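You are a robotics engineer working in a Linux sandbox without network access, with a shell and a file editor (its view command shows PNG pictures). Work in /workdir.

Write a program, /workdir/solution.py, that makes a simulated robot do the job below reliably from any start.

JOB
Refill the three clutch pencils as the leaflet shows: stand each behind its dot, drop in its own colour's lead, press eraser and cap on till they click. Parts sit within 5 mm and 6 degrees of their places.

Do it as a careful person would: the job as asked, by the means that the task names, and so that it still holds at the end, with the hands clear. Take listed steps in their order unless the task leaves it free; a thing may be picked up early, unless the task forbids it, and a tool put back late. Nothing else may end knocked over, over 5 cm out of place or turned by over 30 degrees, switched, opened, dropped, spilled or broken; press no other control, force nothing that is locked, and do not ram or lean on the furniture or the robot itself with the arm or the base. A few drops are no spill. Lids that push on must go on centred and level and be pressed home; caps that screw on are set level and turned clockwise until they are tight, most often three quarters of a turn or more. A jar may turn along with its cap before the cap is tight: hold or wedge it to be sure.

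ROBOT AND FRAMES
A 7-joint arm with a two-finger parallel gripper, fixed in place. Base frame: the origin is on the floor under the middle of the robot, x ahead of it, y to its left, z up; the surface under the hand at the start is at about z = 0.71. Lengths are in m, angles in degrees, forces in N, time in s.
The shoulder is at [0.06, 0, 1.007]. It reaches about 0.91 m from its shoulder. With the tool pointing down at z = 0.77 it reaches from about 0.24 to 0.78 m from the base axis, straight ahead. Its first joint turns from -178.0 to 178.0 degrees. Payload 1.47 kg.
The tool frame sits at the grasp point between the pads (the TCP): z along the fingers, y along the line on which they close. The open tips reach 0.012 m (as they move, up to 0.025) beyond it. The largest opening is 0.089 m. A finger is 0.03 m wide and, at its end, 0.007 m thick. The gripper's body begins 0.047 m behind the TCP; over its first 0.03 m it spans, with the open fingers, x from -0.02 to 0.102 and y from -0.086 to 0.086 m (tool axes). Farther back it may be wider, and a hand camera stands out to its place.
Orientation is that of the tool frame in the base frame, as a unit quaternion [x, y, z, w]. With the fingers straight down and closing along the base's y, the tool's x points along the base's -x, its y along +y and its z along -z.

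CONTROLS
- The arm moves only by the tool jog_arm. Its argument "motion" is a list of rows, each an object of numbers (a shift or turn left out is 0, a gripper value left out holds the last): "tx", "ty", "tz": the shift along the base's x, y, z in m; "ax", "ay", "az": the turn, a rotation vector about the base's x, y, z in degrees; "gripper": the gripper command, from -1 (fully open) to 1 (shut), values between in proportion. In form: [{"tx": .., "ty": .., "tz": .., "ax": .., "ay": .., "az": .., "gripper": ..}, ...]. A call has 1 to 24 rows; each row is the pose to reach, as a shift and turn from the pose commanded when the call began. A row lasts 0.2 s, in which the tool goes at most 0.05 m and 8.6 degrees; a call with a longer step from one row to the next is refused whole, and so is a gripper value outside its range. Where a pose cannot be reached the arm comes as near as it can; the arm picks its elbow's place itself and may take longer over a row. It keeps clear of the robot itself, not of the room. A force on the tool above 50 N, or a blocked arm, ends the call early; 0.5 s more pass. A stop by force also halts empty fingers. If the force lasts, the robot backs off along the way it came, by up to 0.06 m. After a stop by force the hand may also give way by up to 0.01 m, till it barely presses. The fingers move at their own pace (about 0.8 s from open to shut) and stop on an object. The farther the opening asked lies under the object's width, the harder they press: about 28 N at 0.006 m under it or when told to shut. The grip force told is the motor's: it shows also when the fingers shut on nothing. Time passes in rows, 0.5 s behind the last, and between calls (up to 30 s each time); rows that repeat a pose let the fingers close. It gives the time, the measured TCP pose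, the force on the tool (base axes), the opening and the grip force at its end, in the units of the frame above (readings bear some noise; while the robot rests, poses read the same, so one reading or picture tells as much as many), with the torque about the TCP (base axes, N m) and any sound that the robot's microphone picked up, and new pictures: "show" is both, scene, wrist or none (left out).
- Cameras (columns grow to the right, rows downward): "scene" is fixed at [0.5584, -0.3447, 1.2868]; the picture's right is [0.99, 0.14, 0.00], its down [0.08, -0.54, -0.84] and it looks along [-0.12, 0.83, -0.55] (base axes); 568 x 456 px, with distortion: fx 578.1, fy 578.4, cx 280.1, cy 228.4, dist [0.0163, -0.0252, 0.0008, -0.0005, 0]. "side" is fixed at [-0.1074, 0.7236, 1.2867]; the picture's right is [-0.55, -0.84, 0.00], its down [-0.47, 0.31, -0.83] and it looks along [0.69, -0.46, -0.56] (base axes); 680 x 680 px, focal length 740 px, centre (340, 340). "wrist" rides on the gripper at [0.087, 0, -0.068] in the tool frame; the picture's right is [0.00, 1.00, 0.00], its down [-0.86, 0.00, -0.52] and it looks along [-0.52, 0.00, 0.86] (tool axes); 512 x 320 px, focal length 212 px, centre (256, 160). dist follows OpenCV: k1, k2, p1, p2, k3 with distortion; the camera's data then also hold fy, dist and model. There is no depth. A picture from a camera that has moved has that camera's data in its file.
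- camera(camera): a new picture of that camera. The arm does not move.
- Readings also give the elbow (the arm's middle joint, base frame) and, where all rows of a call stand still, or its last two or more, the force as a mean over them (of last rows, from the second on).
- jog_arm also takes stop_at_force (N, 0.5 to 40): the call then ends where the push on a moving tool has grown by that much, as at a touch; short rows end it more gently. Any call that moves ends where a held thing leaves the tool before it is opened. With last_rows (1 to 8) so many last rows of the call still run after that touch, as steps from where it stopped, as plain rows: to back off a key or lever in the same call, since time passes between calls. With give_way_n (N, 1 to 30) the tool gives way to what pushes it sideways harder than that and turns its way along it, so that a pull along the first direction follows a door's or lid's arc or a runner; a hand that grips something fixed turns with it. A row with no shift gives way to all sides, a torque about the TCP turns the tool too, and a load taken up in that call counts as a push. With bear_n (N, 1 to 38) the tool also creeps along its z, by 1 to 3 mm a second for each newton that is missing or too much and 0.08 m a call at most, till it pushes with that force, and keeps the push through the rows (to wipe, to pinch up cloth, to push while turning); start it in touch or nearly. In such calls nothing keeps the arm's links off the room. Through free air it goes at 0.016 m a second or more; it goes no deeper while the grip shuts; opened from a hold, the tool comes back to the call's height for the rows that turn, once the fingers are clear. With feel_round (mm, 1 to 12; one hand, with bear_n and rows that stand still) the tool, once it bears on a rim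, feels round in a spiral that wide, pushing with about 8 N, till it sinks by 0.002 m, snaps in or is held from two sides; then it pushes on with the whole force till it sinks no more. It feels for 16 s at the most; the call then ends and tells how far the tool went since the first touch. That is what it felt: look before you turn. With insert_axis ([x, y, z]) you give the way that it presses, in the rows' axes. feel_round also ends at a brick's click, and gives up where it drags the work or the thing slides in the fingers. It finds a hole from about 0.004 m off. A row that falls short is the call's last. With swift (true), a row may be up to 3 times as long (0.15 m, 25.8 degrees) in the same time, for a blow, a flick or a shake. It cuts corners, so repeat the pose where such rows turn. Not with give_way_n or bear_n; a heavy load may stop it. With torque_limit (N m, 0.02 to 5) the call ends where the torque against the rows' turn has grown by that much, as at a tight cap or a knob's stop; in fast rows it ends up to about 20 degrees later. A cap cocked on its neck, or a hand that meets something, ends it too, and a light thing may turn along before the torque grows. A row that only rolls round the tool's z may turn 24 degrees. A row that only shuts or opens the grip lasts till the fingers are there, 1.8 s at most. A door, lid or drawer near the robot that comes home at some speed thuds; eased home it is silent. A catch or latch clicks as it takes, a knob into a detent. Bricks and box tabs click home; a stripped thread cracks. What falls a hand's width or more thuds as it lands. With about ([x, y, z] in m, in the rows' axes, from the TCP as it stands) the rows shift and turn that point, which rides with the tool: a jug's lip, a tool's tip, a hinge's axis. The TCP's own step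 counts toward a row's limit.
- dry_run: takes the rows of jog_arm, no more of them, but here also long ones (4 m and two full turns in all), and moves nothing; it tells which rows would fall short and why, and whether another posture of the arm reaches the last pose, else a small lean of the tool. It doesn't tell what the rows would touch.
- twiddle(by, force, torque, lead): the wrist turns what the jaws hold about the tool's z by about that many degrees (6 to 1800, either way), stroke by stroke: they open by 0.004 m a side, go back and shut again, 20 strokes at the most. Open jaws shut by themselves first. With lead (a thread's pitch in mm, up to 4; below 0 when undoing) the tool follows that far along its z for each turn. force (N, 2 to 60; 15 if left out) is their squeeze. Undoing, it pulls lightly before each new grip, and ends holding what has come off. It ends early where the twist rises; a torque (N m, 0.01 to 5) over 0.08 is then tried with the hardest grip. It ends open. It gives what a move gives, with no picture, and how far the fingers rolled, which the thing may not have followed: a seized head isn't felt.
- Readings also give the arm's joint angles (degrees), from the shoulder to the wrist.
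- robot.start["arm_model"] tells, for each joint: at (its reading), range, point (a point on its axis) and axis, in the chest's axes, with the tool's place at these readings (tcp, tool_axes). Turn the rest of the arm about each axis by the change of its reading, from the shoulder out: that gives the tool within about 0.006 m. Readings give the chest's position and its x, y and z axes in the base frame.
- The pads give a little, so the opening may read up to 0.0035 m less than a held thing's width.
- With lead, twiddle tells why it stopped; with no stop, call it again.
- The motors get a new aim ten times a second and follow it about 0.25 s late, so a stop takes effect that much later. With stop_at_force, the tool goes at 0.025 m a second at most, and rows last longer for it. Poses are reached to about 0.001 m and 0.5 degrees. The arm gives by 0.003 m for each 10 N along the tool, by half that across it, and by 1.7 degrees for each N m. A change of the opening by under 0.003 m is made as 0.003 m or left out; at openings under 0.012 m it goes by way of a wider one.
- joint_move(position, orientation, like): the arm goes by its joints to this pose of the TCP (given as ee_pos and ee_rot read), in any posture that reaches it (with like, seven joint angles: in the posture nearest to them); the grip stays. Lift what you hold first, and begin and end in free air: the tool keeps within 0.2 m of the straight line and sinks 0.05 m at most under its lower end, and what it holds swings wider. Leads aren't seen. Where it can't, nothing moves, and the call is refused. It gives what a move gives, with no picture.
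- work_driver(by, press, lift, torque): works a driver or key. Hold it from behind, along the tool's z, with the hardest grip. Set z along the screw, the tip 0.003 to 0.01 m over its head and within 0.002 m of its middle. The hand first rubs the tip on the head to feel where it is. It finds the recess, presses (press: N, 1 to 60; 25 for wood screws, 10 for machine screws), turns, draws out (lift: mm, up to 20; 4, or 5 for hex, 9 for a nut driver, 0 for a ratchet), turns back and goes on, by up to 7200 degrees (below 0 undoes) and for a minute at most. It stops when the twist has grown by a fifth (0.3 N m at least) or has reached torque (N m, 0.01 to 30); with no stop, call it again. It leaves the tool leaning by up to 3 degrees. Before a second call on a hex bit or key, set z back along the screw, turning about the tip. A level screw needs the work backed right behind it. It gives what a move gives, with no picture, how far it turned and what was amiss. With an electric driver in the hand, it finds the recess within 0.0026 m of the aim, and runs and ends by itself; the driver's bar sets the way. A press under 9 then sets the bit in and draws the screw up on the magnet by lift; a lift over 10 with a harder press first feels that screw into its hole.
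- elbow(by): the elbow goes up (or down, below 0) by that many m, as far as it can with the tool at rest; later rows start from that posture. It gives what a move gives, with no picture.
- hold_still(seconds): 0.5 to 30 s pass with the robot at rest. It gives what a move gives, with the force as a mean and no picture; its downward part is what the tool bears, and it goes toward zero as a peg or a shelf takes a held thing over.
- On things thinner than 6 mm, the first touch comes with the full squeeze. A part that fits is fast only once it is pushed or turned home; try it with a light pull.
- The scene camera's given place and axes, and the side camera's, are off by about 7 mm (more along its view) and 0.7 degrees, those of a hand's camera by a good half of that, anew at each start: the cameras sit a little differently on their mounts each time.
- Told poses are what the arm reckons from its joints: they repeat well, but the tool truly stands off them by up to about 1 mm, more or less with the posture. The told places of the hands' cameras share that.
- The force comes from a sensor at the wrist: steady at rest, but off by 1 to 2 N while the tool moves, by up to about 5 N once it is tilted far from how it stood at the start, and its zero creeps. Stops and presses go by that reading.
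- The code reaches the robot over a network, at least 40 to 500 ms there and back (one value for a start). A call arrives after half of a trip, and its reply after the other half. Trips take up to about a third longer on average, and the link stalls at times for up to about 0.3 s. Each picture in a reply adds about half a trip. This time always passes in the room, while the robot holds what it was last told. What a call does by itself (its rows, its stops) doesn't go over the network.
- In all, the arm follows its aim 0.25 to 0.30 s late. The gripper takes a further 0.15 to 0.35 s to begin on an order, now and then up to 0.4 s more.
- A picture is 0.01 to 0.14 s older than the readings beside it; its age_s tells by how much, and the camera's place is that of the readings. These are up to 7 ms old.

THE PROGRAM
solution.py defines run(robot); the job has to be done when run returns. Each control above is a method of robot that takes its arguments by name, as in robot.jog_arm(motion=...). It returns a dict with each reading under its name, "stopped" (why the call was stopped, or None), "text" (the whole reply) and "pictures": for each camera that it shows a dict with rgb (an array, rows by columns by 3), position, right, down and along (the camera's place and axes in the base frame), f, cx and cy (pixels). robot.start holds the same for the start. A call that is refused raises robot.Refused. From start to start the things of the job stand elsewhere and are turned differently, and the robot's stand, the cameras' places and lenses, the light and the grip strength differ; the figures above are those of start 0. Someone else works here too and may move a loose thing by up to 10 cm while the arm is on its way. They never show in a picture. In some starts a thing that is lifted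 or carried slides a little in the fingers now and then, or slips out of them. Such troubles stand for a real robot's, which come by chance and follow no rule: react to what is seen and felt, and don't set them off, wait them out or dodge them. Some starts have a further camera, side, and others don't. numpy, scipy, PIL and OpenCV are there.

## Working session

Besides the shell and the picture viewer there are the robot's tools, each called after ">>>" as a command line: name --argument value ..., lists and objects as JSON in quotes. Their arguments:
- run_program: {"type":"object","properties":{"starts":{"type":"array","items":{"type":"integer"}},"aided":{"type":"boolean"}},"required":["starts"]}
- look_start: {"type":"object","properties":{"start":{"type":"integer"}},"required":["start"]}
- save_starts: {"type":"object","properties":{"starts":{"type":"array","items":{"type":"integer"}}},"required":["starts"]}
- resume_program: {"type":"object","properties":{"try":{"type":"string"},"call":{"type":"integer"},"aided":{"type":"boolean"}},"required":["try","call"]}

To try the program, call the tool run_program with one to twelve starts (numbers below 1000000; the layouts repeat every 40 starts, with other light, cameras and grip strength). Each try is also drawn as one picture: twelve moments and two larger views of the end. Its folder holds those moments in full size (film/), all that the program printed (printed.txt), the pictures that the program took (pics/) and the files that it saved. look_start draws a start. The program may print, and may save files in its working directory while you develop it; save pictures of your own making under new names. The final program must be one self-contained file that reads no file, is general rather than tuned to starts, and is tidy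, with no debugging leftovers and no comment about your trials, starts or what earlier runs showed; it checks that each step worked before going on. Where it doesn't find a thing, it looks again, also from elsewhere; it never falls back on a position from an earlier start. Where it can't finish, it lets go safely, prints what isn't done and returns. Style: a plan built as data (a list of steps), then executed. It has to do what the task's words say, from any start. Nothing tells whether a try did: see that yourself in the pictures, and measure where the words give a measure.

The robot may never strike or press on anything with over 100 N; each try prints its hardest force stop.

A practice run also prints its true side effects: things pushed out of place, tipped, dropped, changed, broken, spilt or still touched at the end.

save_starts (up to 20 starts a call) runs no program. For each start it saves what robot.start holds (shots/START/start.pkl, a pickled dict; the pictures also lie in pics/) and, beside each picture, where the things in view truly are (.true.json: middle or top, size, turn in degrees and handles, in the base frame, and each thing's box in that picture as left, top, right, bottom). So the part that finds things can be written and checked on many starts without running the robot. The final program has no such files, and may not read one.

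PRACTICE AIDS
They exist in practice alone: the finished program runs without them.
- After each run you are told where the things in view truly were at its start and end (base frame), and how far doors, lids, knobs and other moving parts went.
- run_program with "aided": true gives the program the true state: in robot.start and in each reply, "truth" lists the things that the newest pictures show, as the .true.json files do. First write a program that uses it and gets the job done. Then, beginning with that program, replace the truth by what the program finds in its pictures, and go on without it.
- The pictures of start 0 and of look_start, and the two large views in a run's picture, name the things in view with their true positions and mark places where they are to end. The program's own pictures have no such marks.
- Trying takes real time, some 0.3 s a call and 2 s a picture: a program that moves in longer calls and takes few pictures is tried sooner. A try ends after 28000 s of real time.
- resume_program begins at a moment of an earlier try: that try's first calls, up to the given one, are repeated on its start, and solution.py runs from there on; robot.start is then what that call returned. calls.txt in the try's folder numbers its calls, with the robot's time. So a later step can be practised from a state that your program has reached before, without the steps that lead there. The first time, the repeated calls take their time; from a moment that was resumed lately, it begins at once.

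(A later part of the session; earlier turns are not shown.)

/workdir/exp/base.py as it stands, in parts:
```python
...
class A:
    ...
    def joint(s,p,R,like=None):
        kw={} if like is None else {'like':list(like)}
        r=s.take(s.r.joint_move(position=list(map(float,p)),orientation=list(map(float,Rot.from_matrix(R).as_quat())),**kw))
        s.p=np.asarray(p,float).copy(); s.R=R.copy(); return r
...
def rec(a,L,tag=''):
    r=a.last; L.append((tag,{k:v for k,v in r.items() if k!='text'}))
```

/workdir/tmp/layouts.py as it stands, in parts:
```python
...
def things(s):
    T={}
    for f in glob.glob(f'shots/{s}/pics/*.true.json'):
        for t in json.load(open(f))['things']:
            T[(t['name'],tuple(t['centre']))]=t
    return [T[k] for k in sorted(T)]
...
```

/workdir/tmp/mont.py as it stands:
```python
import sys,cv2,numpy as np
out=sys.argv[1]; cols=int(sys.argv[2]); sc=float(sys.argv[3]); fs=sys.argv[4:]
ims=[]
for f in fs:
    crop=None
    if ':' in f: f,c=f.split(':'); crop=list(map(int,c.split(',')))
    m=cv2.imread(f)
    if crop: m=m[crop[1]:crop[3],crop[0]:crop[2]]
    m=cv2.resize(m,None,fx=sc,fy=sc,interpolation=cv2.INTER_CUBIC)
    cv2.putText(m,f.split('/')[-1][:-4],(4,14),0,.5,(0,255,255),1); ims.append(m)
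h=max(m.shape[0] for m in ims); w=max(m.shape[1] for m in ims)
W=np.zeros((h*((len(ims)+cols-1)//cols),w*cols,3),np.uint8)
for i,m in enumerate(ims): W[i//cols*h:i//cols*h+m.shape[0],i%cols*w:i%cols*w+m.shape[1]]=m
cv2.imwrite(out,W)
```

```bash
cd /workdir; cat > tmp/show.py <<'E'
import pickle,sys,numpy as np
L=pickle.load(open(sys.argv[1],'rb'))
for tag,r in L:
    print(tag,r['time'],r['ee_pos'],r['joint angles'],r['elbow'],r['opening'],[ (k,v) for k,v in r.items() if 'reach' in k])
E
python3 tmp/show.py runs/004_start0/rec.pkl; python3 - <<'E'
import pickle,numpy as np
from scipy.spatial.transform import Rotation as Rot
for s in range(0,40,5):
    st=pickle.load(open(f'/workdir/shots/{s}/start.pkl','rb')); w=st['pictures']['wrist']
    R=Rot.from_quat(st['ee_rot']).as_matrix()
    print(s,np.round(R.T@(w['position']-st['ee_pos']),4),np.round(R.T@w['along'],3),np.round(R.T@w['right'],3),w['f'],w['cx'],st['pictures']['scene']['f'],st['pictures']['side']['f'],st['pictures']['side']['position'])
E
```

```text
start 0.0 [0.2778, 0.3254, 0.9972] [56.5, -16.1, -0.3, 128.5, -0.1, 67.6, -123.7] [0.0429, -0.026, 1.303] 0.0887 []
far 3.8 [0.4265, 0.325, 0.9124] [-22.7, 18.1, 69.0, 117.1, -20.1, 57.8, -165.1] [0.1799, 0.003, 1.28] 0.0887 []
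spin 5.6 [0.4646, 0.3592, 0.8258] [-4.9, 36.0, 52.9, 108.7, -35.7, 53.5, -156.1] [0.2609, 0.0248, 1.226] 0.0887 []
spin 8.5 [0.4583, 0.3602, 0.8255] [-19.5, 88.9, 98.6, 105.3, -86.7, 97.9, -175.3] [0.3529, -0.049, 1.0199] 0.0887 [('out of reach, approached as far as the arm can', 'row 6 (row 6: joint 7 at its end (1 is at the shoulder); short by 0.001 m and 5.0 degrees)')]
spin 10.4 [0.4596, 0.3593, 0.8267] [-19.6, 88.9, 98.7, 105.2, -86.6, 97.9, -175.4] [0.353, -0.049, 1.021] 0.0887 [('out of reach, approached as far as the arm can', 'row 1 (row 1: joint 7 at its end (1 is at the shoulder); short by 0.001 m and 7.0 degrees)')]
spin 14.0 [0.46, 0.3731, 0.8265] [-17.1, 87.1, 97.4, 102.8, -85.7, 96.6, -85.3] [0.3551, -0.0359, 1.0291] 0.0887 []
spin 17.7 [0.4732, 0.3716, 0.8262] [-16.9, 84.5, 95.3, 100.5, -83.6, 94.3, 2.7] [0.354, -0.0341, 1.0399] 0.0887 []
spin 21.4 [0.4727, 0.3583, 0.8262] [-19.7, 82.3, 93.9, 103.0, -81.8, 92.1, 92.3] [0.3512, -0.0481, 1.0501] 0.0887 []
spin 24.4 [0.462, 0.3574, 0.8269] [-20.5, 79.9, 92.6, 105.2, -79.8, 90.1, 163.5] [0.3479, -0.052, 1.0611] 0.0887 []
tilt 29.5 [0.4374, 0.3397, 0.7927] [54.6, 19.5, -20.4, 142.1, -38.0, -14.8, 175.3] [0.158, 0.1071, 1.267] 0.0887 []
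tilt 33.7 [0.4314, 0.3341, 0.7921] [67.7, 28.5, -29.3, 150.6, -14.3, -42.8, 160.2] [0.1521, 0.157, 1.243] 0.0887 []
tilt 39.8 [0.4731, 0.3272, 0.7958] [-39.1, 63.0, 71.5, 121.5, -49.7, 36.4, 96.1] [0.3, -0.131, 1.125] 0.0895 []
tilt 45.2 [0.451, 0.3709, 0.8689] [-17.9, 53.7, 79.9, 105.0, -55.9, 73.0, 57.4] [0.3059, -0.025, 1.1732] 0.0887 []
tilt 50.5 [0.4438, 0.3453, 0.8282] [-39.6, 58.0, 82.2, 134.0, -100.4, 45.3, 24.1] [0.2871, -0.1208, 1.156] 0.0887 []
tilt 55.4 [0.4254, 0.3646, 0.8218] [-16.4, 45.6, 77.0, 131.8, -102.6, 68.1, 80.3] [0.2829, -0.013, 1.204] 0.0887 []
tilt 60.9 [0.4604, 0.3253, 0.8214] [-49.4, 68.7, 74.4, 131.9, -77.8, 24.6, -47.4] [0.2789, -0.1779, 1.1001] 0.0887 []
grip 65.9 [0.4344, 0.3378, 0.9117] [-27.2, 40.2, 83.1, 111.6, -43.3, 69.4, -9.0] [0.256, -0.0421, 1.227] 0.06 []
grip 67.5 [0.4344, 0.3378, 0.9117] [-27.2, 40.2, 83.1, 111.6, -43.3, 69.4, -9.0] [0.256, -0.0421, 1.227] 0.0348 []
grip 69.2 [0.4344, 0.3378, 0.9117] [-27.2, 40.2, 83.1, 111.6, -43.3, 69.4, -9.0] [0.256, -0.0421, 1.227] 0.02 []
grip 70.6 [0.4344, 0.3378, 0.9117] [-27.2, 40.2, 83.1, 111.6, -43.3, 69.4, -9.0] [0.256, -0.0421, 1.227] 0.008 []
grip 72.1 [0.4344, 0.3378, 0.9117] [-27.2, 40.2, 83.1, 111.6, -43.3, 69.4, -9.0] [0.256, -0.0421, 1.227] 0.0 []
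0 [ 0.0874  0.0017 -0.067 ] [-0.517 -0.     0.856] [-0.  1.  0.] 211.7 256.0 578.1 740.5 [-0.1074  0.7236  1.2867]
5 [ 0.0859 -0.0011 -0.067 ] [-0.518 -0.     0.856] [-0.  1.  0.] 211.7 256.0 584.2 934.1 [-0.466   0.7755  1.528 ]
10 [ 0.0879 -0.0001 -0.067 ] [-0.518  0.001  0.856] [ 0.     1.    -0.001] 211.7 256.0 577.6 776.4 [0.8068 0.4655 1.5144]
15 [ 0.088  -0.     -0.0672] [-0.517 -0.001  0.856] [-0.001  1.     0.   ] 211.7 256.0 590.9 697.0 [-0.0307  0.5204  1.5223]
20 [ 0.0864 -0.0013 -0.0672] [-0.517  0.001  0.856] [ 0.001  1.    -0.   ] 211.7 256.0 512.8 934.1 [ 0.4054 -0.6004  2.1242]
25 [ 0.085  -0.0006 -0.067 ] [-0.516  0.     0.856] [-0.  1.  0.] 211.7 256.0 467.1 708.3 [0.804  0.0234 1.4618]
30 [ 0.0856  0.0011 -0.0672] [-0.518 -0.002  0.856] [-0.     1.     0.002] 211.7 256.0 527.4 793.1 [0.817  0.523  1.5035]
35 [ 0.0864 -0.0011 -0.067 ] [-0.518  0.001  0.855] [ 0.001  1.    -0.001] 211.7 256.0 538.7 812.6 [ 0.7141 -0.4813  1.0411]
```

```bash
cd /workdir; python3 - <<'E'
import pickle,numpy as np,cv2
ims=[]
for s in range(40):
    st=pickle.load(open(f'/workdir/shots/{s}/start.pkl','rb')); m=st['pictures']['wrist']['rgb'][:,:,::-1]
    m=cv2.resize(m,(384,240),interpolation=cv2.INTER_AREA); cv2.putText(m,str(s),(4,20),0,.7,(0,255,255),2); ims.append(m)
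cv2.imwrite('tmp/a.png',np.vstack([np.hstack(ims[i*5:i*5+5]) for i in range(8)]))
E
```

```text
(no output)
```

View /workdir/tmp/a.png

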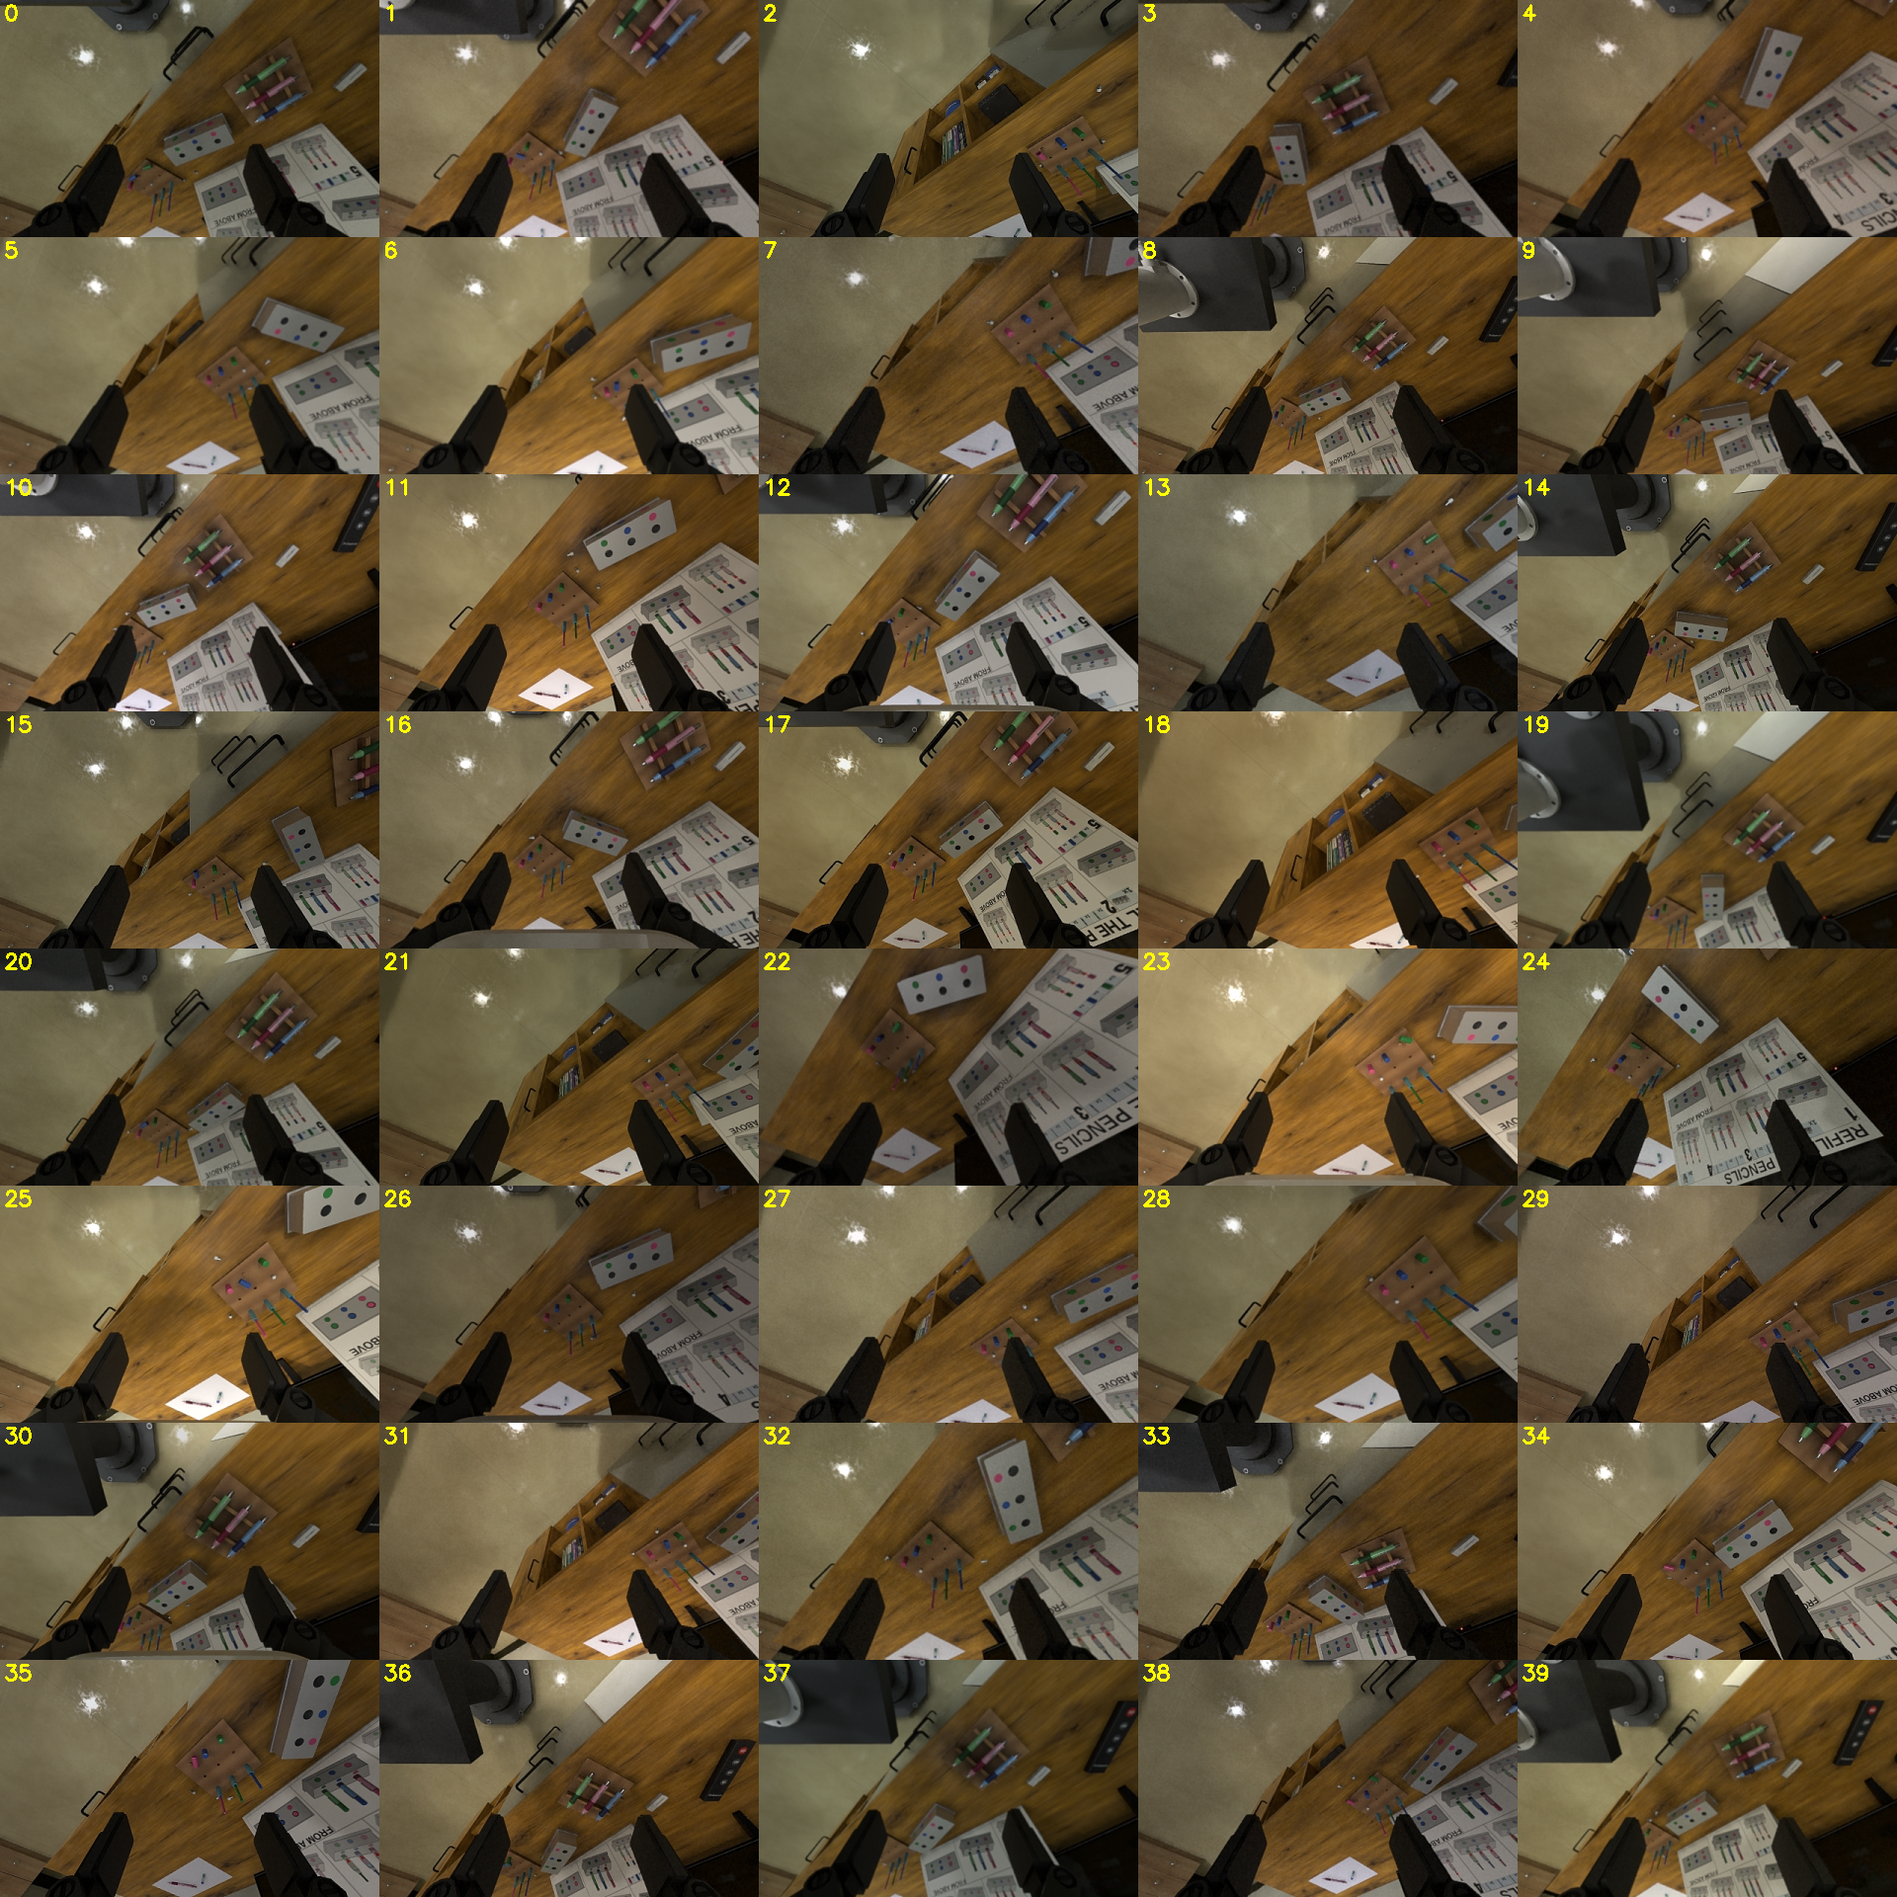

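```bash
cd /workdir; cat > tmp/cal1.py <<'E'
import pickle,sys,numpy as np,cv2
from scipy.spatial.transform import Rotation as Rot
np.set_printoptions(suppress=True,linewidth=200)
def fk(model,q):
    T=np.eye(4)
    for i in range(7):
        R=Rot.from_rotvec(np.radians(q[i]-model['at'][i])*np.array(model['axis'][i])/np.linalg.norm(model['axis'][i])).as_matrix(); p=np.array(model['point'][i])
        M=np.eye(4); M[:3,:3]=R; M[:3,3]=p-R@p; T=T@M
    return T[:3,:3]@np.array(model['tcp'])+T[:3,3]+[0,0,1.007]
for s in (0,1):
    L=pickle.load(open(f'runs/004_start{s}/rec.pkl','rb')); model=L[0][1]['arm_model']
    for tag,r in L:
        w=r['pictures']['wrist']; R=Rot.from_quat(r['ee_rot']).as_matrix()
        C=np.column_stack([w['right'],w['down'],w['along']])
        print(tag,np.round(1000*R.T@(w['position']-r['ee_pos']),1),np.round(np.degrees(Rot.from_matrix(R.T@C).as_euler('ZXY')),2),np.round(1000*(fk(model,r['joint angles'])-r['ee_pos']),1))
E
python3 tmp/cal1.py
```

```text
start [ 87.4   1.7 -67. ] [ 90.03 -31.11  -0.01] [ 0.1 -0.3  0.1]
far [ 85.6   1.4 -67. ] [ 90.03 -31.1    0.09] [-0.1  0.2 -0.2]
spin [ 85.8   1.4 -66.8] [ 90.   -31.16   0.03] [ 0.3 -0.7 -0.6]
spin [ 85.4   0.5 -66.9] [ 90.04 -31.27   0.07] [ 0.5 -0.2  0.3]
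spin [ 85.1   1.  -67.2] [ 90.03 -31.07  -0.06] [ 0.1  0.2 -0. ]
spin [ 87.2   1.3 -67.1] [ 90.01 -31.03  -0.02] [ 0.4 -0.1  0.3]
spin [ 88.   -0.5 -67.2] [ 89.98 -31.14  -0.04] [-0.2  0.1  0.2]
spin [ 85.8  -1.4 -66.9] [ 90.06 -31.17  -0.02] [0.5 0.  0.1]
spin [ 84.8   0.  -66.9] [ 90.03 -31.15   0.03] [-0.  -0.2 -0.4]
tilt [ 85.2   1.4 -66.8] [ 90.06 -31.1   -0.01] [-0.1  0.2 -0.1]
tilt [ 85.4   1.3 -66.7] [ 89.97 -31.18  -0.06] [-0.5  0.5  0.1]
tilt [ 85.8  -0.5 -66.1] [ 90.02 -31.22  -0.03] [-0.1 -0.2 -0.7]
tilt [ 86.8  -1.8 -67. ] [ 90.04 -31.18   0.08] [-0.3  0.3 -0.3]
tilt [ 87.8  -1.1 -66.8] [ 89.98 -31.15  -0.02] [-1.1  0.5 -0.1]
tilt [ 86.9  -1.9 -67.5] [ 90.04 -31.15  -0.08] [-0.6 -0.1 -0.6]
tilt [ 87.4  -0.2 -66. ] [ 90.   -31.13  -0.01] [ 0.4 -0.2 -0.4]
grip [ 88.   -0.3 -66.9] [ 90.02 -31.1   -0.03] [-0.1 -0.4 -0.2]
grip [ 88.   -0.3 -66.9] [ 90.02 -31.1   -0.03] [-0.1 -0.4 -0.2]
grip [ 88.   -0.3 -66.9] [ 90.02 -31.1   -0.03] [-0.1 -0.4 -0.2]
grip [ 88.   -0.4 -66.9] [ 90.01 -31.1   -0.03] [-0.1 -0.4 -0.2]
grip [ 88.   -0.4 -66.9] [ 90.01 -31.1   -0.03] [-0.1 -0.4 -0.2]
start [ 86.5   1.3 -67.3] [ 89.94 -30.96   0.03] [-0.1  0.2 -0.1]
far [ 86.1   0.8 -67.3] [ 89.96 -31.07  -0.04] [ 0.4 -0.   0.2]
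spin [ 86.1   0.5 -67.2] [ 90.05 -31.05   0.17] [-0.2 -0.7 -0.3]
spin [ 85.3   0.1 -67.3] [ 90.07 -31.13   0.18] [-0.2  0.3  0.1]
spin [ 85.5   0.3 -67.3] [ 90.01 -31.14   0.13] [-0.2  0.2 -0.1]
spin [ 86.7   1.1 -67.2] [ 89.92 -31.04  -0.04] [0.  0.7 0.5]
spin [ 87.7  -0.  -67.5] [ 89.99 -31.12  -0.  ] [0.2 0.  0.4]
spin [ 86.5  -1.1 -67.2] [ 89.92 -31.21   0.01] [ 0.1 -0.2 -0. ]
spin [ 85.6  -0.2 -67. ] [ 90.02 -31.26   0.12] [-0.5  0.  -0.4]
tilt [ 85.8  -0.  -66.9] [ 90.04 -31.1    0.12] [0.3 0.3 0.1]
tilt [ 85.6   0.4 -67.1] [ 90.01 -31.06   0.1 ] [0.4 0.  0.1]
tilt [ 86.2  -0.6 -67.2] [ 90.13 -31.15   0.14] [ 0.2 -0.4  0.1]
tilt [ 86.9  -0.7 -67.2] [ 89.96 -31.18  -0.05] [-0.5  0.3  0. ]
tilt [ 87.1  -0.4 -67.1] [ 89.95 -31.08  -0.16] [ 0.7 -0.3 -0.1]
tilt [ 87.5  -1.1 -67.5] [ 89.9  -31.24  -0.1 ] [-0.3  0.2  0.1]
tilt [ 87.    0.3 -66.5] [ 89.86 -31.1   -0.22] [-0.3 -0.1 -0.2]
grip [ 87.7   0.1 -66.9] [ 89.82 -31.21  -0.2 ] [ 0.   0.  -0.1]
grip [ 87.7   0.1 -66.9] [ 89.82 -31.22  -0.2 ] [ 0.   0.  -0.1]
grip [ 87.7   0.1 -66.9] [ 89.82 -31.22  -0.2 ] [ 0.   0.  -0.1]
grip [ 87.7   0.1 -66.9] [ 89.82 -31.22  -0.2 ] [ 0.   0.  -0.1]
grip [ 87.7   0.1 -66.9] [ 89.82 -31.22  -0.2 ] [ 0.   0.  -0.1]
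```

```bash
cd /workdir; cat > tmp/cal2.py <<'E'
import pickle,sys,numpy as np,cv2
sys.path.insert(0,'tmp')
from layouts import things
from scipy.spatial.transform import Rotation as Rot
from scipy.optimize import least_squares
from scipy.ndimage import map_coordinates
np.set_printoptions(suppress=True,linewidth=200,precision=2)
def proj(C,c,P,f=211.7,k=0,cx=256,cy=160):
    X=(P-c)@C; u=X[:,:2]/X[:,2:]; u=u*(1+k*(u**2).sum(1,keepdims=True)); return u*f+[cx,cy]
def standpts(x,g):
    a=x[3]; u=np.array([np.cos(a),np.sin(a),0]); v=np.array([-u[1],u[0],0])
    return np.array([x[:3]+u*i*g[0]+v*j for j in (g[1],g[2]) for i in(-1,0,1)])
def detect(w,P0):
    C=np.column_stack([w['right'],w['down'],w['along']]); c=w['position']
    # rectify on plane
    ctr=P0.mean(0); res=0.0004; n=400
    g=(np.arange(n)-n/2)*res; X,Y=np.meshgrid(g,g); P=np.c_[X.ravel()+ctr[0],Y.ravel()+ctr[1],np.full(n*n,ctr[2])]
    uv=proj(C,c,P).reshape(n,n,2).astype(np.float32)
    im=cv2.remap(w['rgb'].astype(np.float32),uv[...,0],uv[...,1],cv2.INTER_CUBIC)
    m=im.min(2); out=[]
    k=np.zeros((61,61),np.float32); rr=np.hypot(*np.mgrid[-30:31,-30:31]); k[rr<16]=-1/(rr<16).sum(); k[(rr>21)&(rr<28)]=1/((rr>21)&(rr<28)).sum()
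    S=cv2.filter2D(m,-1,k); ij=((P0-ctr)[:,:2]/res+n/2)
    best=max(((sum(S[int(p[1]+dy),int(p[0]+dx)] for p in ij),dx,dy) for dx in range(-30,31) for dy in range(-30,31)))
    for p in ij+best[1:]:
        for it in range(3):
            th=np.arange(48)*np.pi/24; r=np.arange(10,28,.25)
            pr=map_coordinates(m,[p[1]+np.outer(np.sin(th),r),p[0]+np.outer(np.cos(th),r)],order=1)
            lo=np.median(pr[:,:12],1,keepdims=True); hi=np.median(pr[:,-12:],1,keepdims=True)
            al=np.clip((hi-pr)/np.maximum(hi-lo,1),0,1); al=np.clip((al-.5)*2+.5,0,1); rad=10+al.sum(1)*.25
            A=np.c_[np.cos(th),np.sin(th),np.ones(48)]; s=np.linalg.lstsq(A,rad,rcond=None)[0]; p=p+s[:2]; rms=np.std(rad-A@s)
        Pw=np.r_[(p-n/2)*res+ctr[:2],ctr[2]]
        out.append((proj(C,c,Pw[None])[0],rms,s[2]*res*2000,(hi-lo).min()))
    return out
for run,s in [('004',0),('004',1),('004',4),('004',7)]:
    L=pickle.load(open(f'runs/{run}_start{s}/rec.pkl','rb'))[1:17]
    st=[t for t in things(s) if t['name']=='pencil stand'][0]
    x0=np.array(st['centre'][:2]+[0.766,np.radians(st['yaw'])]); g0=np.array([0.05,0.004,-0.021])
    obs=[]
    for tag,r in L:
        d=detect(r['pictures']['wrist'],standpts(x0,g0)); ok=[i for i in range(6) if d[i][1]<0.7 and d[i][3]>15]
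        obs.append((r,ok,np.array([d[i][0] for i in ok]).reshape(-1,2),[d[i][2] for i in ok]))
    print('start',s,[len(o[1]) for o in obs],np.array(obs[1][3]))
    C0=np.column_stack([[0,1,0],[-0.8562,0,-0.5166],[-0.5166,0,0.8562]])
    for mode in ('tool','cam'):
      for free in (0,1):
        def f(x,split=False):
            P=standpts(x[6:10],[0.05,x[10],-0.021]); out=[]
            for r,ok,uv,_ in obs:
                w=r['pictures']['wrist']; C=np.column_stack([w['right'],w['down'],w['along']]); R=C@C0.T
                if mode=='tool': R=Rot.from_quat(r['ee_rot']).as_matrix(); C=R@C0; c=r['ee_pos']+R@np.array([0.0864,0,-0.067])
                else: c=w['position']
                C2=Rot.from_rotvec(R@x[3:6]).as_matrix()@C
                out.append((proj(C2,c+R@x[:3],P[ok],211.7*(1+free*x[11]),free*x[12],255.5,159.5)-uv).ravel())
            return out if split else np.concatenate(out)
        sol=least_squares(f,np.r_[np.zeros(6),x0,0.004,0,0],loss='soft_l1',f_scale=.5,x_scale=1e-3); x=sol.x
        print(mode,free,'rms px',round(np.sqrt(np.mean(sol.fun**2)),2),'mount mm',x[:3]*1000,'deg',np.degrees(x[3:6]),'stand',(x[6:9]-x0[:3])*1000,round(np.degrees(x[9]-x0[3]),2),round(x[10]*1000,2),'f,k',x[11:]*100)
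        if free and s==0: print(np.array([e.reshape(-1,2).mean(0) if len(e) else [0,0] for e in f(x,True)]).T)
E
python3 tmp/cal2.py
```

```text
start 0 [6, 6, 6, 6, 6, 6, 6, 6, 6, 5, 6, 6, 6, 6, 6, 6] [15.94 15.91 15.86 13.15 13.34 13.32]
tool 0 rms px 0.18 mount mm [-3.23  3.65 -3.44] deg [-0.36  0.18 -0.12] stand [1.72 0.89 0.38] 0.38 3.97 f,k [0. 0.]
tool 1 rms px 0.18 mount mm [-3.21  3.64 -3.48] deg [-0.36  0.18 -0.13] stand [1.71 0.89 0.38] 0.38 3.97 f,k [-0.01  0.29]
[[ 0.11  0.17 -0.19 -0.22 -0.28  0.1   0.1  -0.07  0.22  0.04 -0.13  0.02 -0.08 -0.21  0.39  0.11]
 [-0.02 -0.    0.15 -0.19 -0.07  0.14 -0.08 -0.02 -0.13  0.05  0.15  0.15  0.01  0.13 -0.17 -0.02]]
cam 0 rms px 0.21 mount mm [-3.33  3.94 -2.53] deg [-0.28  0.2  -0.08] stand [ 1.16  2.51 -0.53] 0.33 3.99 f,k [0. 0.]
cam 1 rms px 0.2 mount mm [-3.06  3.94 -3.03] deg [-0.28  0.21 -0.08] stand [ 1.16  2.5  -0.51] 0.34 3.99 f,k [0.29 0.58]
[[ 0.06  0.29 -0.09 -0.26  0.03 -0.2   0.18  0.1  -0.17  0.12 -0.17 -0.1  -0.14  0.27  0.29 -0.13]
 [-0.15 -0.11  0.28  0.11  0.14 -0.08 -0.14  0.   -0.34 -0.25  0.15  0.1   0.13  0.21 -0.09 -0.01]]
start 1 [6, 6, 6, 6, 6, 6, 6, 6, 4, 4, 5, 6, 6, 6, 6, 6] [17.1  16.94 16.71 14.25 14.06 14.15]
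tool 0 rms px 0.34 mount mm [-3.64 -4.53  5.6 ] deg [0.16 0.17 0.25] stand [0.77 2.11 0.2 ] 0.42 3.97 f,k [0. 0.]
tool 1 rms px 0.34 mount mm [-3.15 -4.6   4.76] deg [0.14 0.18 0.22] stand [0.76 2.1  0.21] 0.44 3.98 f,k [0.63 0.05]
cam 0 rms px 0.28 mount mm [-3.7  -4.67  6.51] deg [0.21 0.15 0.11] stand [ 0.32  3.07 -0.33] 0.61 3.99 f,k [0. 0.]
cam 1 rms px 0.27 mount mm [-3.51 -4.67  6.2 ] deg [0.2  0.14 0.11] stand [ 0.32  3.06 -0.31] 0.6 3.99 f,k [0.05 1.44]
start 4 [6, 6, 6, 6, 6, 6, 6, 6, 2, 0, 1, 6, 6, 6, 6, 6] [16.87 17.2  17.22 13.73 13.65 14.2 ]
tool 0 rms px 0.2 mount mm [-0.26  1.82  6.97] deg [-0.19  0.04 -0.18] stand [-0.8  -2.2   0.01] -0.04 4.03 f,k [0. 0.]
tool 1 rms px 0.2 mount mm [-0.5   1.83  7.4 ] deg [-0.19  0.03 -0.17] stand [-0.8 -2.2  0. ] -0.05 4.03 f,k [-0.27 -0.41]
cam 0 rms px 0.22 mount mm [-0.55  1.47  7.6 ] deg [-0.19  0.13 -0.34] stand [-1.95 -2.26 -0.52] 0.15 4.01 f,k [0. 0.]
cam 1 rms px 0.22 mount mm [-1.3   1.55  8.91] deg [-0.2   0.12 -0.28] stand [-1.95 -2.25 -0.51] 0.08 4.01 f,k [-0.92 -0.64]
start 7 [6, 6, 6, 6, 6, 6, 6, 6, 6, 4, 5, 6, 6, 6, 6, 6] [16.41 16.42 16.22 13.67 13.52 13.48]
tool 0 rms px 0.18 mount mm [-0.67  2.41  0.64] deg [ 0.02 -0.24 -0.02] stand [-2.09 -0.84  0.13] -0.26 4.03 f,k [0. 0.]
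tool 1 rms px 0.18 mount mm [-0.73  2.4   0.74] deg [ 0.02 -0.24 -0.03] stand [-2.09 -0.83  0.13] -0.25 4.03 f,k [-0.13  0.49]
cam 0 rms px 0.17 mount mm [-0.94  2.44  1.07] deg [-0.01 -0.16  0.04] stand [-0.58  0.09 -0.38] -0.3 4.05 f,k [0. 0.]
cam 1 rms px 0.17 mount mm [-1.05  2.43  1.25] deg [-0.01 -0.16  0.03] stand [-0.58  0.09 -0.38] -0.29 4.05 f,k [-0.22  0.76]
```

```bash
cd /workdir
cat > src/a_geometry.py <<'E'
import math
from dataclasses import dataclass, field

import cv2
import numpy as np
from scipy.ndimage import map_coordinates
from scipy.optimize import least_squares
from scipy.spatial.transform import Rotation

MM = 0.001
UP = np.array([0.0, 0.0, 1.0])


# --------------------------------------------------------------------------- geometry

def unit(v):
    v = np.asarray(v, float)
    return v / np.linalg.norm(v, axis=-1, keepdims=True)


def length(v):
    return float(np.linalg.norm(v))


def heading(deg):
    return np.array([math.cos(math.radians(deg)), math.sin(math.radians(deg)), 0.0])


def bearing(v):
    return math.degrees(math.atan2(v[1], v[0]))


def wrap(deg):
    return (deg + 180.0) % 360.0 - 180.0


def angle_between(a, b):
    return math.degrees(math.acos(np.clip(unit(a) @ unit(b), -1.0, 1.0)))


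def turn(axis, deg):
    return Rotation.from_rotvec(unit(axis) * math.radians(deg)).as_matrix()


def turn_vector(rot):
    return np.degrees(Rotation.from_matrix(rot).as_rotvec())


def shortest_turn(a, b):
    """The least rotation that takes direction a to direction b."""
    axis = np.cross(a, b)
    return turn(axis, angle_between(a, b)) if length(axis) > 1e-9 else np.eye(3)


def across(axis):
    """Two unit vectors square to axis and to each other."""
    u = unit(np.cross(UP if abs(axis[2]) < 0.9 else [1.0, 0.0, 0.0], axis))
    return u, np.cross(axis, u)


def hand_axes(side, lean, roll=0.0):
    """Tool axes with the camera on bearing `side`; `lean` swings the fingers that way from straight down."""
    h, a = heading(side), math.radians(lean)
    z = h * math.sin(a) - UP * math.cos(a)
    x = h * math.cos(a) + UP * math.sin(a)
    rot = np.column_stack([x, np.cross(z, x), z])
    return turn(h, roll) @ rot if roll else rot


@dataclass
class Pose:
    pos: np.ndarray
    rot: np.ndarray

    def to_world(self, local):
        return np.asarray(local) @ self.rot.T + self.pos

    def to_local(self, world):
        return (np.asarray(world) - self.pos) @ self.rot

    def shifted(self, by):
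        return Pose(self.pos + by, self.rot)

    def toward(self, other, share):
        spin = Rotation.from_matrix(other.rot @ self.rot.T).as_rotvec()
        return Pose(self.pos + share * (other.pos - self.pos),
                    Rotation.from_rotvec(share * spin).as_matrix() @ self.rot)


def pose_with(local, world, rot):
    """The tool pose of orientation rot that has the tool point `local` at `world`."""
    return Pose(np.asarray(world) - rot @ np.asarray(local), rot)
E
cat > src/b_kinematics.py <<'E'
from a_geometry import *


# --------------------------------------------------------------------------- the arm's model

class Kinematics:
    """Forward and inverse kinematics of the seven-joint arm, from robot.start["arm_model"]."""

    def __init__(self, start):
        model = start["arm_model"]
        chest = np.array(start["chest position"])
        self.limits = np.array(model["range"], float)
        self.axes = unit(model["axis"])
        self.points = np.array(model["point"]) + chest
        self.tool = Pose(np.array(model["tcp"]) + chest,
                         Rotation.from_matrix(np.array(model["tool_axes"]).T).as_matrix())
        frames = self.frames(-np.array(model["at"])[None])
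        self.axes = np.array([rot[0] @ a for (rot, _), a in zip(frames, self.axes)])
        self.points = np.array([rot[0] @ p + t[0] for (rot, t), p in zip(frames, self.points)])
        rot, t = frames[-1]
        self.tool = Pose(rot[0] @ self.tool.pos + t[0], rot[0] @ self.tool.rot)
        self.shoulder = self.points[1]

    def frames(self, angles):
        """For postures (n x 7), each link's rotations and shifts from the all-zero posture."""
        rot, shift, out = np.tile(np.eye(3), (len(angles), 1, 1)), np.zeros((len(angles), 3)), []
        for axis, point, angle in zip(self.axes, self.points, np.radians(angles).T):
            step = Rotation.from_rotvec(angle[:, None] * axis).as_matrix()
            shift = shift + np.einsum("nij,nj->ni", rot, point - step @ point)
            rot = rot @ step
            out.append((rot, shift))
        return out

    def tool_poses(self, angles):
        rot, shift = self.frames(np.atleast_2d(angles))[-1]
        return [Pose(r @ self.tool.pos + t, r @ self.tool.rot) for r, t in zip(rot, shift)]
E
python3 - <<'E'
import sys,pickle; sys.path.insert(0,'/workdir/src')
from b_kinematics import *
np.set_printoptions(suppress=True,precision=4)
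k=Kinematics(pickle.load(open('/workdir/shots/0/start.pkl','rb')))
print(k.axes);print(k.points);print(k.tool)
E
```

```text
[[ 0.      0.      1.    ]
 [-0.0001  1.      0.    ]
 [ 0.      0.      1.    ]
 [-0.      1.      0.    ]
 [ 0.0001 -0.0001  1.    ]
 [ 0.      1.      0.0001]
 [ 0.0001 -0.      1.    ]]
[[ 0.0599 -0.0002  1.0071]
 [ 0.0599 -0.0002  1.0071]
 [ 0.06   -0.0002  1.3001]
 [ 0.1124 -0.0002  1.3001]
 [ 0.035  -0.0002  1.6427]
 [ 0.035  -0.0002  1.6427]
 [-0.041  -0.0002  1.7397]]
Pose(pos=array([-0.0409, -0.0001,  1.8895]), rot=array([[-1.    ,  0.    ,  0.0001],
       [-0.    , -1.    , -0.    ],
       [ 0.0001, -0.    ,  1.    ]]))
```

```bash
cd /workdir; cat > src/b_kinematics.py <<'E'
from a_geometry import *


# --------------------------------------------------------------------------- the arm's model

def spins(axis, radians):
    """Rotation matrices about the y (1) or z (2) axis."""
    c, s = np.cos(radians), np.sin(radians)
    i, j = (2, 0) if axis == 1 else (0, 1)
    out = np.zeros(np.shape(c) + (3, 3))
    out[..., axis, axis] = 1.0
    out[..., i, i], out[..., i, j], out[..., j, i], out[..., j, j] = c, -s, s, c
    return out


class Kinematics:
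    """Forward and inverse kinematics of the arm, whose joints turn about z, y, z, y, z, y, z."""

    def __init__(self, start):
        model = start["arm_model"]
        self.limits = np.array(model["range"], float)
        points = np.array(model["point"] + [model["tcp"]]) + start["chest position"]
        links = self.link_axes(np.array(model["at"])[None])
        self.shoulder = points[1]
        self.upper = (points[3] - points[1]) @ links[2][0]
        self.fore = (points[5] - points[3]) @ links[3][0]
        self.hand = (points[7] - points[5]) @ links[5][0]
        self.tool_axes = links[6][0].T @ Rotation.from_matrix(np.array(model["tool_axes"]).T).as_matrix()

    @staticmethod
    def link_axes(angles):
        links, rot = [], np.eye(3)
        for i, angle in enumerate(np.radians(angles).T):
            rot = rot @ spins(2 - i % 2, angle)
            links.append(rot)
        return links

    def forward(self, angles):
        """Elbows, wrists and tool poses of the postures (n x 7)."""
        links = self.link_axes(np.atleast_2d(angles))
        elbow = self.shoulder + links[2] @ self.upper
        wrist = elbow + links[3] @ self.fore
        tools = [Pose(p, r) for p, r in zip(wrist + links[5] @ self.hand, links[6] @ self.tool_axes)]
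        return elbow, wrist, tools

    def postures(self, pose):
        """All postures within the joints' ranges that reach the pose, sampled along the last joint."""
        q7 = np.radians(np.tile(np.arange(-170.0, 170.1, 2.0), 2))
        branch = np.repeat([1.0, -1.0], len(q7) // 2)
        link6 = pose.rot @ self.tool_axes.T @ spins(2, -q7)
        span = pose.pos - link6 @ self.hand - self.shoulder
        a, b, c = length(self.upper), length(self.fore), np.linalg.norm(span, axis=1)
        bend = (c * c - a * a - b * b) / (2 * a * b)
        q4 = (np.arccos(np.clip(bend, -1, 1)) + math.atan2(self.upper[0], self.upper[2])
              - math.atan2(self.fore[0], self.fore[2]))
        chord = self.upper + spins(1, q4) @ self.fore
        beta = np.arctan2(chord[:, 0], chord[:, 2])
        d, axis6 = span / c[:, None], link6[:, :, 1]
        along = np.sum(d * axis6, 1)
        e = axis6 - along[:, None] * d
        size = np.maximum(np.linalg.norm(e, axis=1), 1e-9)
        e /= size[:, None]
        cos = -along / np.tan(q4 - beta) / size
        ok = (np.abs(bend) < 1) & (np.abs(cos) <= 1)
        m = cos[:, None] * e + (branch * np.sqrt(np.clip(1 - cos * cos, 0, 1)))[:, None] * np.cross(d, e)
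        y3, z3 = np.cross(d, m), np.cos(beta)[:, None] * d - np.sin(beta)[:, None] * m
        link3 = np.stack([np.cross(y3, z3), y3, z3], 2)
        rest = (link3 @ spins(1, q4)).transpose(0, 2, 1) @ link6
        q = np.degrees(np.column_stack([
            np.arctan2(z3[:, 1], z3[:, 0]), np.arccos(np.clip(z3[:, 2], -1, 1)),
            np.arctan2(link3[:, 2, 1], -link3[:, 2, 0]), q4, np.arctan2(-rest[:, 0, 1], rest[:, 1, 1]),
            np.arctan2(-rest[:, 2, 0], rest[:, 2, 2]), q7]))[ok]
        mirrored = q * [1, -1, 1, 1, 1, 1, 1] + [180, 0, 180, 0, 0, 0, 0]
        mirrored[:, [0, 2]] = wrap(mirrored[:, [0, 2]])
        q = np.vstack([q, mirrored])
        q[:, 5] = (q[:, 5] + 140.0) % 360.0 - 140.0
        return q[np.all((q > self.limits[:, 0] + 4) & (q < self.limits[:, 1] - 4), 1)]

    def strain(self, q):
        """How awkward postures are: joints near their ends, the elbow swung aside, the arm stretched."""
        room = np.minimum(q - self.limits[:, 0], self.limits[:, 1] - q)
        swing = np.degrees(np.arcsin(np.abs(np.sin(np.radians(q[:, 1])) * np.sin(np.radians(q[:, 2])))))
        return (np.sum(np.clip(1 - room / 35.0, 0, 1) ** 2, 1) * 4 + (swing / 35.0) ** 2 + (q[:, 2] / 110.0) ** 2
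                + (q[:, 4] / 170.0) ** 2 + 3 * np.clip((55.0 - q[:, 3]) / 25.0, 0, None) ** 2)

    def posture(self, pose, near=None, pull=1.0):
        """The easiest posture for the pose (close to `near`, if given) and its cost, or (None, inf)."""
        q = self.postures(pose)
        if not len(q):
            return None, math.inf
        cost = self.strain(q)
        if near is not None:
            cost = cost + pull * np.sum(((q - near) / 150.0) ** 2, 1)
        return q[np.argmin(cost)], float(cost.min())
E
python3 - <<'E'
import sys,pickle,time; sys.path.insert(0,'/workdir/src')
from b_kinematics import *
np.set_printoptions(suppress=True,precision=4,linewidth=200)
st=pickle.load(open('/workdir/shots/0/start.pkl','rb'));k=Kinematics(st)
print(k.upper,k.fore,k.hand,k.tool_axes)
for side,lean in [(217,0),(37,0),(37,45),(217,-45),(127,45),(127,-45),(37,90),(127,90),(217,-90),(-45,45)]:
    P=Pose(np.array([.46,.35,.85]),hand_axes(side,lean)); t=time.time()
    q,c=k.posture(P); dt=time.time()-t
    if q is None: print(side,lean,None); continue
    e,w,T=k.forward(q); print(side,lean,q.round(),round(c,2),e[0],w[0],length(T[0].pos-P.pos),length(turn_vector(T[0].rot@P.rot.T)),dt)
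E
cat > tmp/overlay.py <<'E'
import sys,pickle; sys.path.insert(0,'/workdir/src')
from b_kinematics import *
import itertools
def boxes(w):
    t=0.012+math.sqrt(.055**2-(w/2-.0089)**2)-.04204; h=w/2; B=[]
    for s in(1,-1):
        B+=[((-.016,.016),(s*h,s*(h+.007)),(t-.02,t)),((-.016,.016),(s*h,s*(h+.013)),(t-.04,t-.02)),((-.018,.018),(s*h,s*(h+.034)),(t-.068,t-.04))]
    B+=[((-.0375,.0375),(-.052,.052),(-.15,-.07)),((.072,.105),(-.015,.015),(-.097,-.06))]
    return B
ims=[]
for s,cam in[(0,'side'),(6,'scene'),(5,'scene'),(35,'side'),(8,'scene'),(25,'side')]:
    st=pickle.load(open(f'/workdir/shots/{s}/start.pkl','rb')); w=st['pictures'][cam]
    T=Pose(np.array(st['ee_pos']),Rotation.from_quat(st['ee_rot']).as_matrix()); C=np.column_stack([w['right'],w['down'],w['along']])
    def pr(P): X=(T.to_world(P)-w['position'])@C; return X[:,:2]/X[:,2:]*w['f']+[w['cx'],w['cy']]
    c=pr(np.array([[0.02,0,-.06]]))[0]; z=(T.pos-w['position'])@C[:,2]; sc=600/(0.27*w['f']/z)
    M=np.array([[sc,0,300-sc*c[0]],[0,sc,300-sc*c[1]]]); im=cv2.warpAffine(w['rgb'][:,:,::-1],M,(600,600),flags=cv2.INTER_CUBIC); im=(255*(im/255.)**.55).astype(np.uint8)
    for b in boxes(.0887):
        V=np.array(list(itertools.product(*b))); uv=(pr(V)*sc+M[:,2]).astype(int)
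        for i in range(8):
            for j in(1,2,4):
                if i&j==0: cv2.line(im,tuple(map(int,uv[i])),tuple(map(int,uv[i|j])),(0,0,255),1)
    ims.append(im)
cv2.imwrite('/workdir/tmp/a.png',np.vstack([np.hstack(ims[:3]),np.hstack(ims[3:])]))
E
python3 tmp/overlay.py
```

```text
[0.0525 0.     0.293 ] [-0.0774 -0.      0.3426] [-0.0759  0.      0.2468] [[-1.      0.     -0.0001]
 [-0.     -1.      0.0001]
 [-0.0001  0.0001  1.    ]]
217 0 [  -8.   32.   56.  110.  -32.   55. -154.] 1.48 [0.2443 0.0177 1.2401] [0.4255 0.2823 1.0968] 1.6786887041488582e-06 1.807996097828267e-14 0.0012695789337158203
37 0 [ 42.  20.  -1. 112.   0.  49.   4.] 0.0 [0.1705 0.0979 1.2655] [0.4027 0.3002 1.0968] 1.6786886189485074e-06 3.291612568696983e-14 0.0006320476531982422
37 45 [ 48.  16.  -2. 147.  12. -28.  -4.] 0.01 [0.1487 0.0943 1.275 ] [0.2747 0.217  0.971 ] 1.6786868176620086e-06 3.01702122100743e-14 0.0007429122924804688
217 -45 [  8.  22.  45. 144.  39. -33. 144.] 0.46 [0.1971 0.0572 1.265 ] [0.2591 0.2545 0.9811] 1.6786869749251354e-06 1.2354733006860503e-14 0.0006158351898193359
127 45 [  23.   28.    2.  106.   48.   67. -130.] 0.08 [0.2271 0.0742 1.2419] [0.4978 0.2032 1.059 ] 1.6786889161216656e-06 8.50490588126325e-15 0.0005431175231933594
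127 -45 [ 60.  32.  -3. 100. -42.  73. -48.] 0.07 [0.161  0.1703 1.2292] [0.3315 0.4267 1.0604] 1.6786892592891502e-06 4.1255421371831036e-14 0.0005195140838623047
37 90 [ 113.   49.  -56.  147. -155.   70. -146.] 3.16 [0.0078 0.2373 1.1788] [0.2374 0.2354 0.9129] 1.6786868360918906e-06 2.2952489412029667e-14 0.0005278587341308594
127 90 [   6.   53.   11.   92.   65.   98. -144.] 0.27 [0.3231 0.0359 1.1414] [0.5729 0.1261 0.9114] 1.6786896953607377e-06 1.828647849744375e-14 0.00047969818115234375
217 -90 [ 104.   40.  -51.  147. -158.   74.   26.] 2.89 [0.0466 0.2179 1.2093] [0.2429 0.228  0.9182] 1.6786868005711119e-06 2.2325837589464033e-14 0.0005440711975097656
-45 45 [ 59.  28.  -2. 106. -47.  67. 130.] 0.08 [0.1553 0.1568 1.2413] [0.3199 0.4079 1.059 ] 1.6786889311879e-06 8.135566191008442e-15 0.0004591941833496094
```

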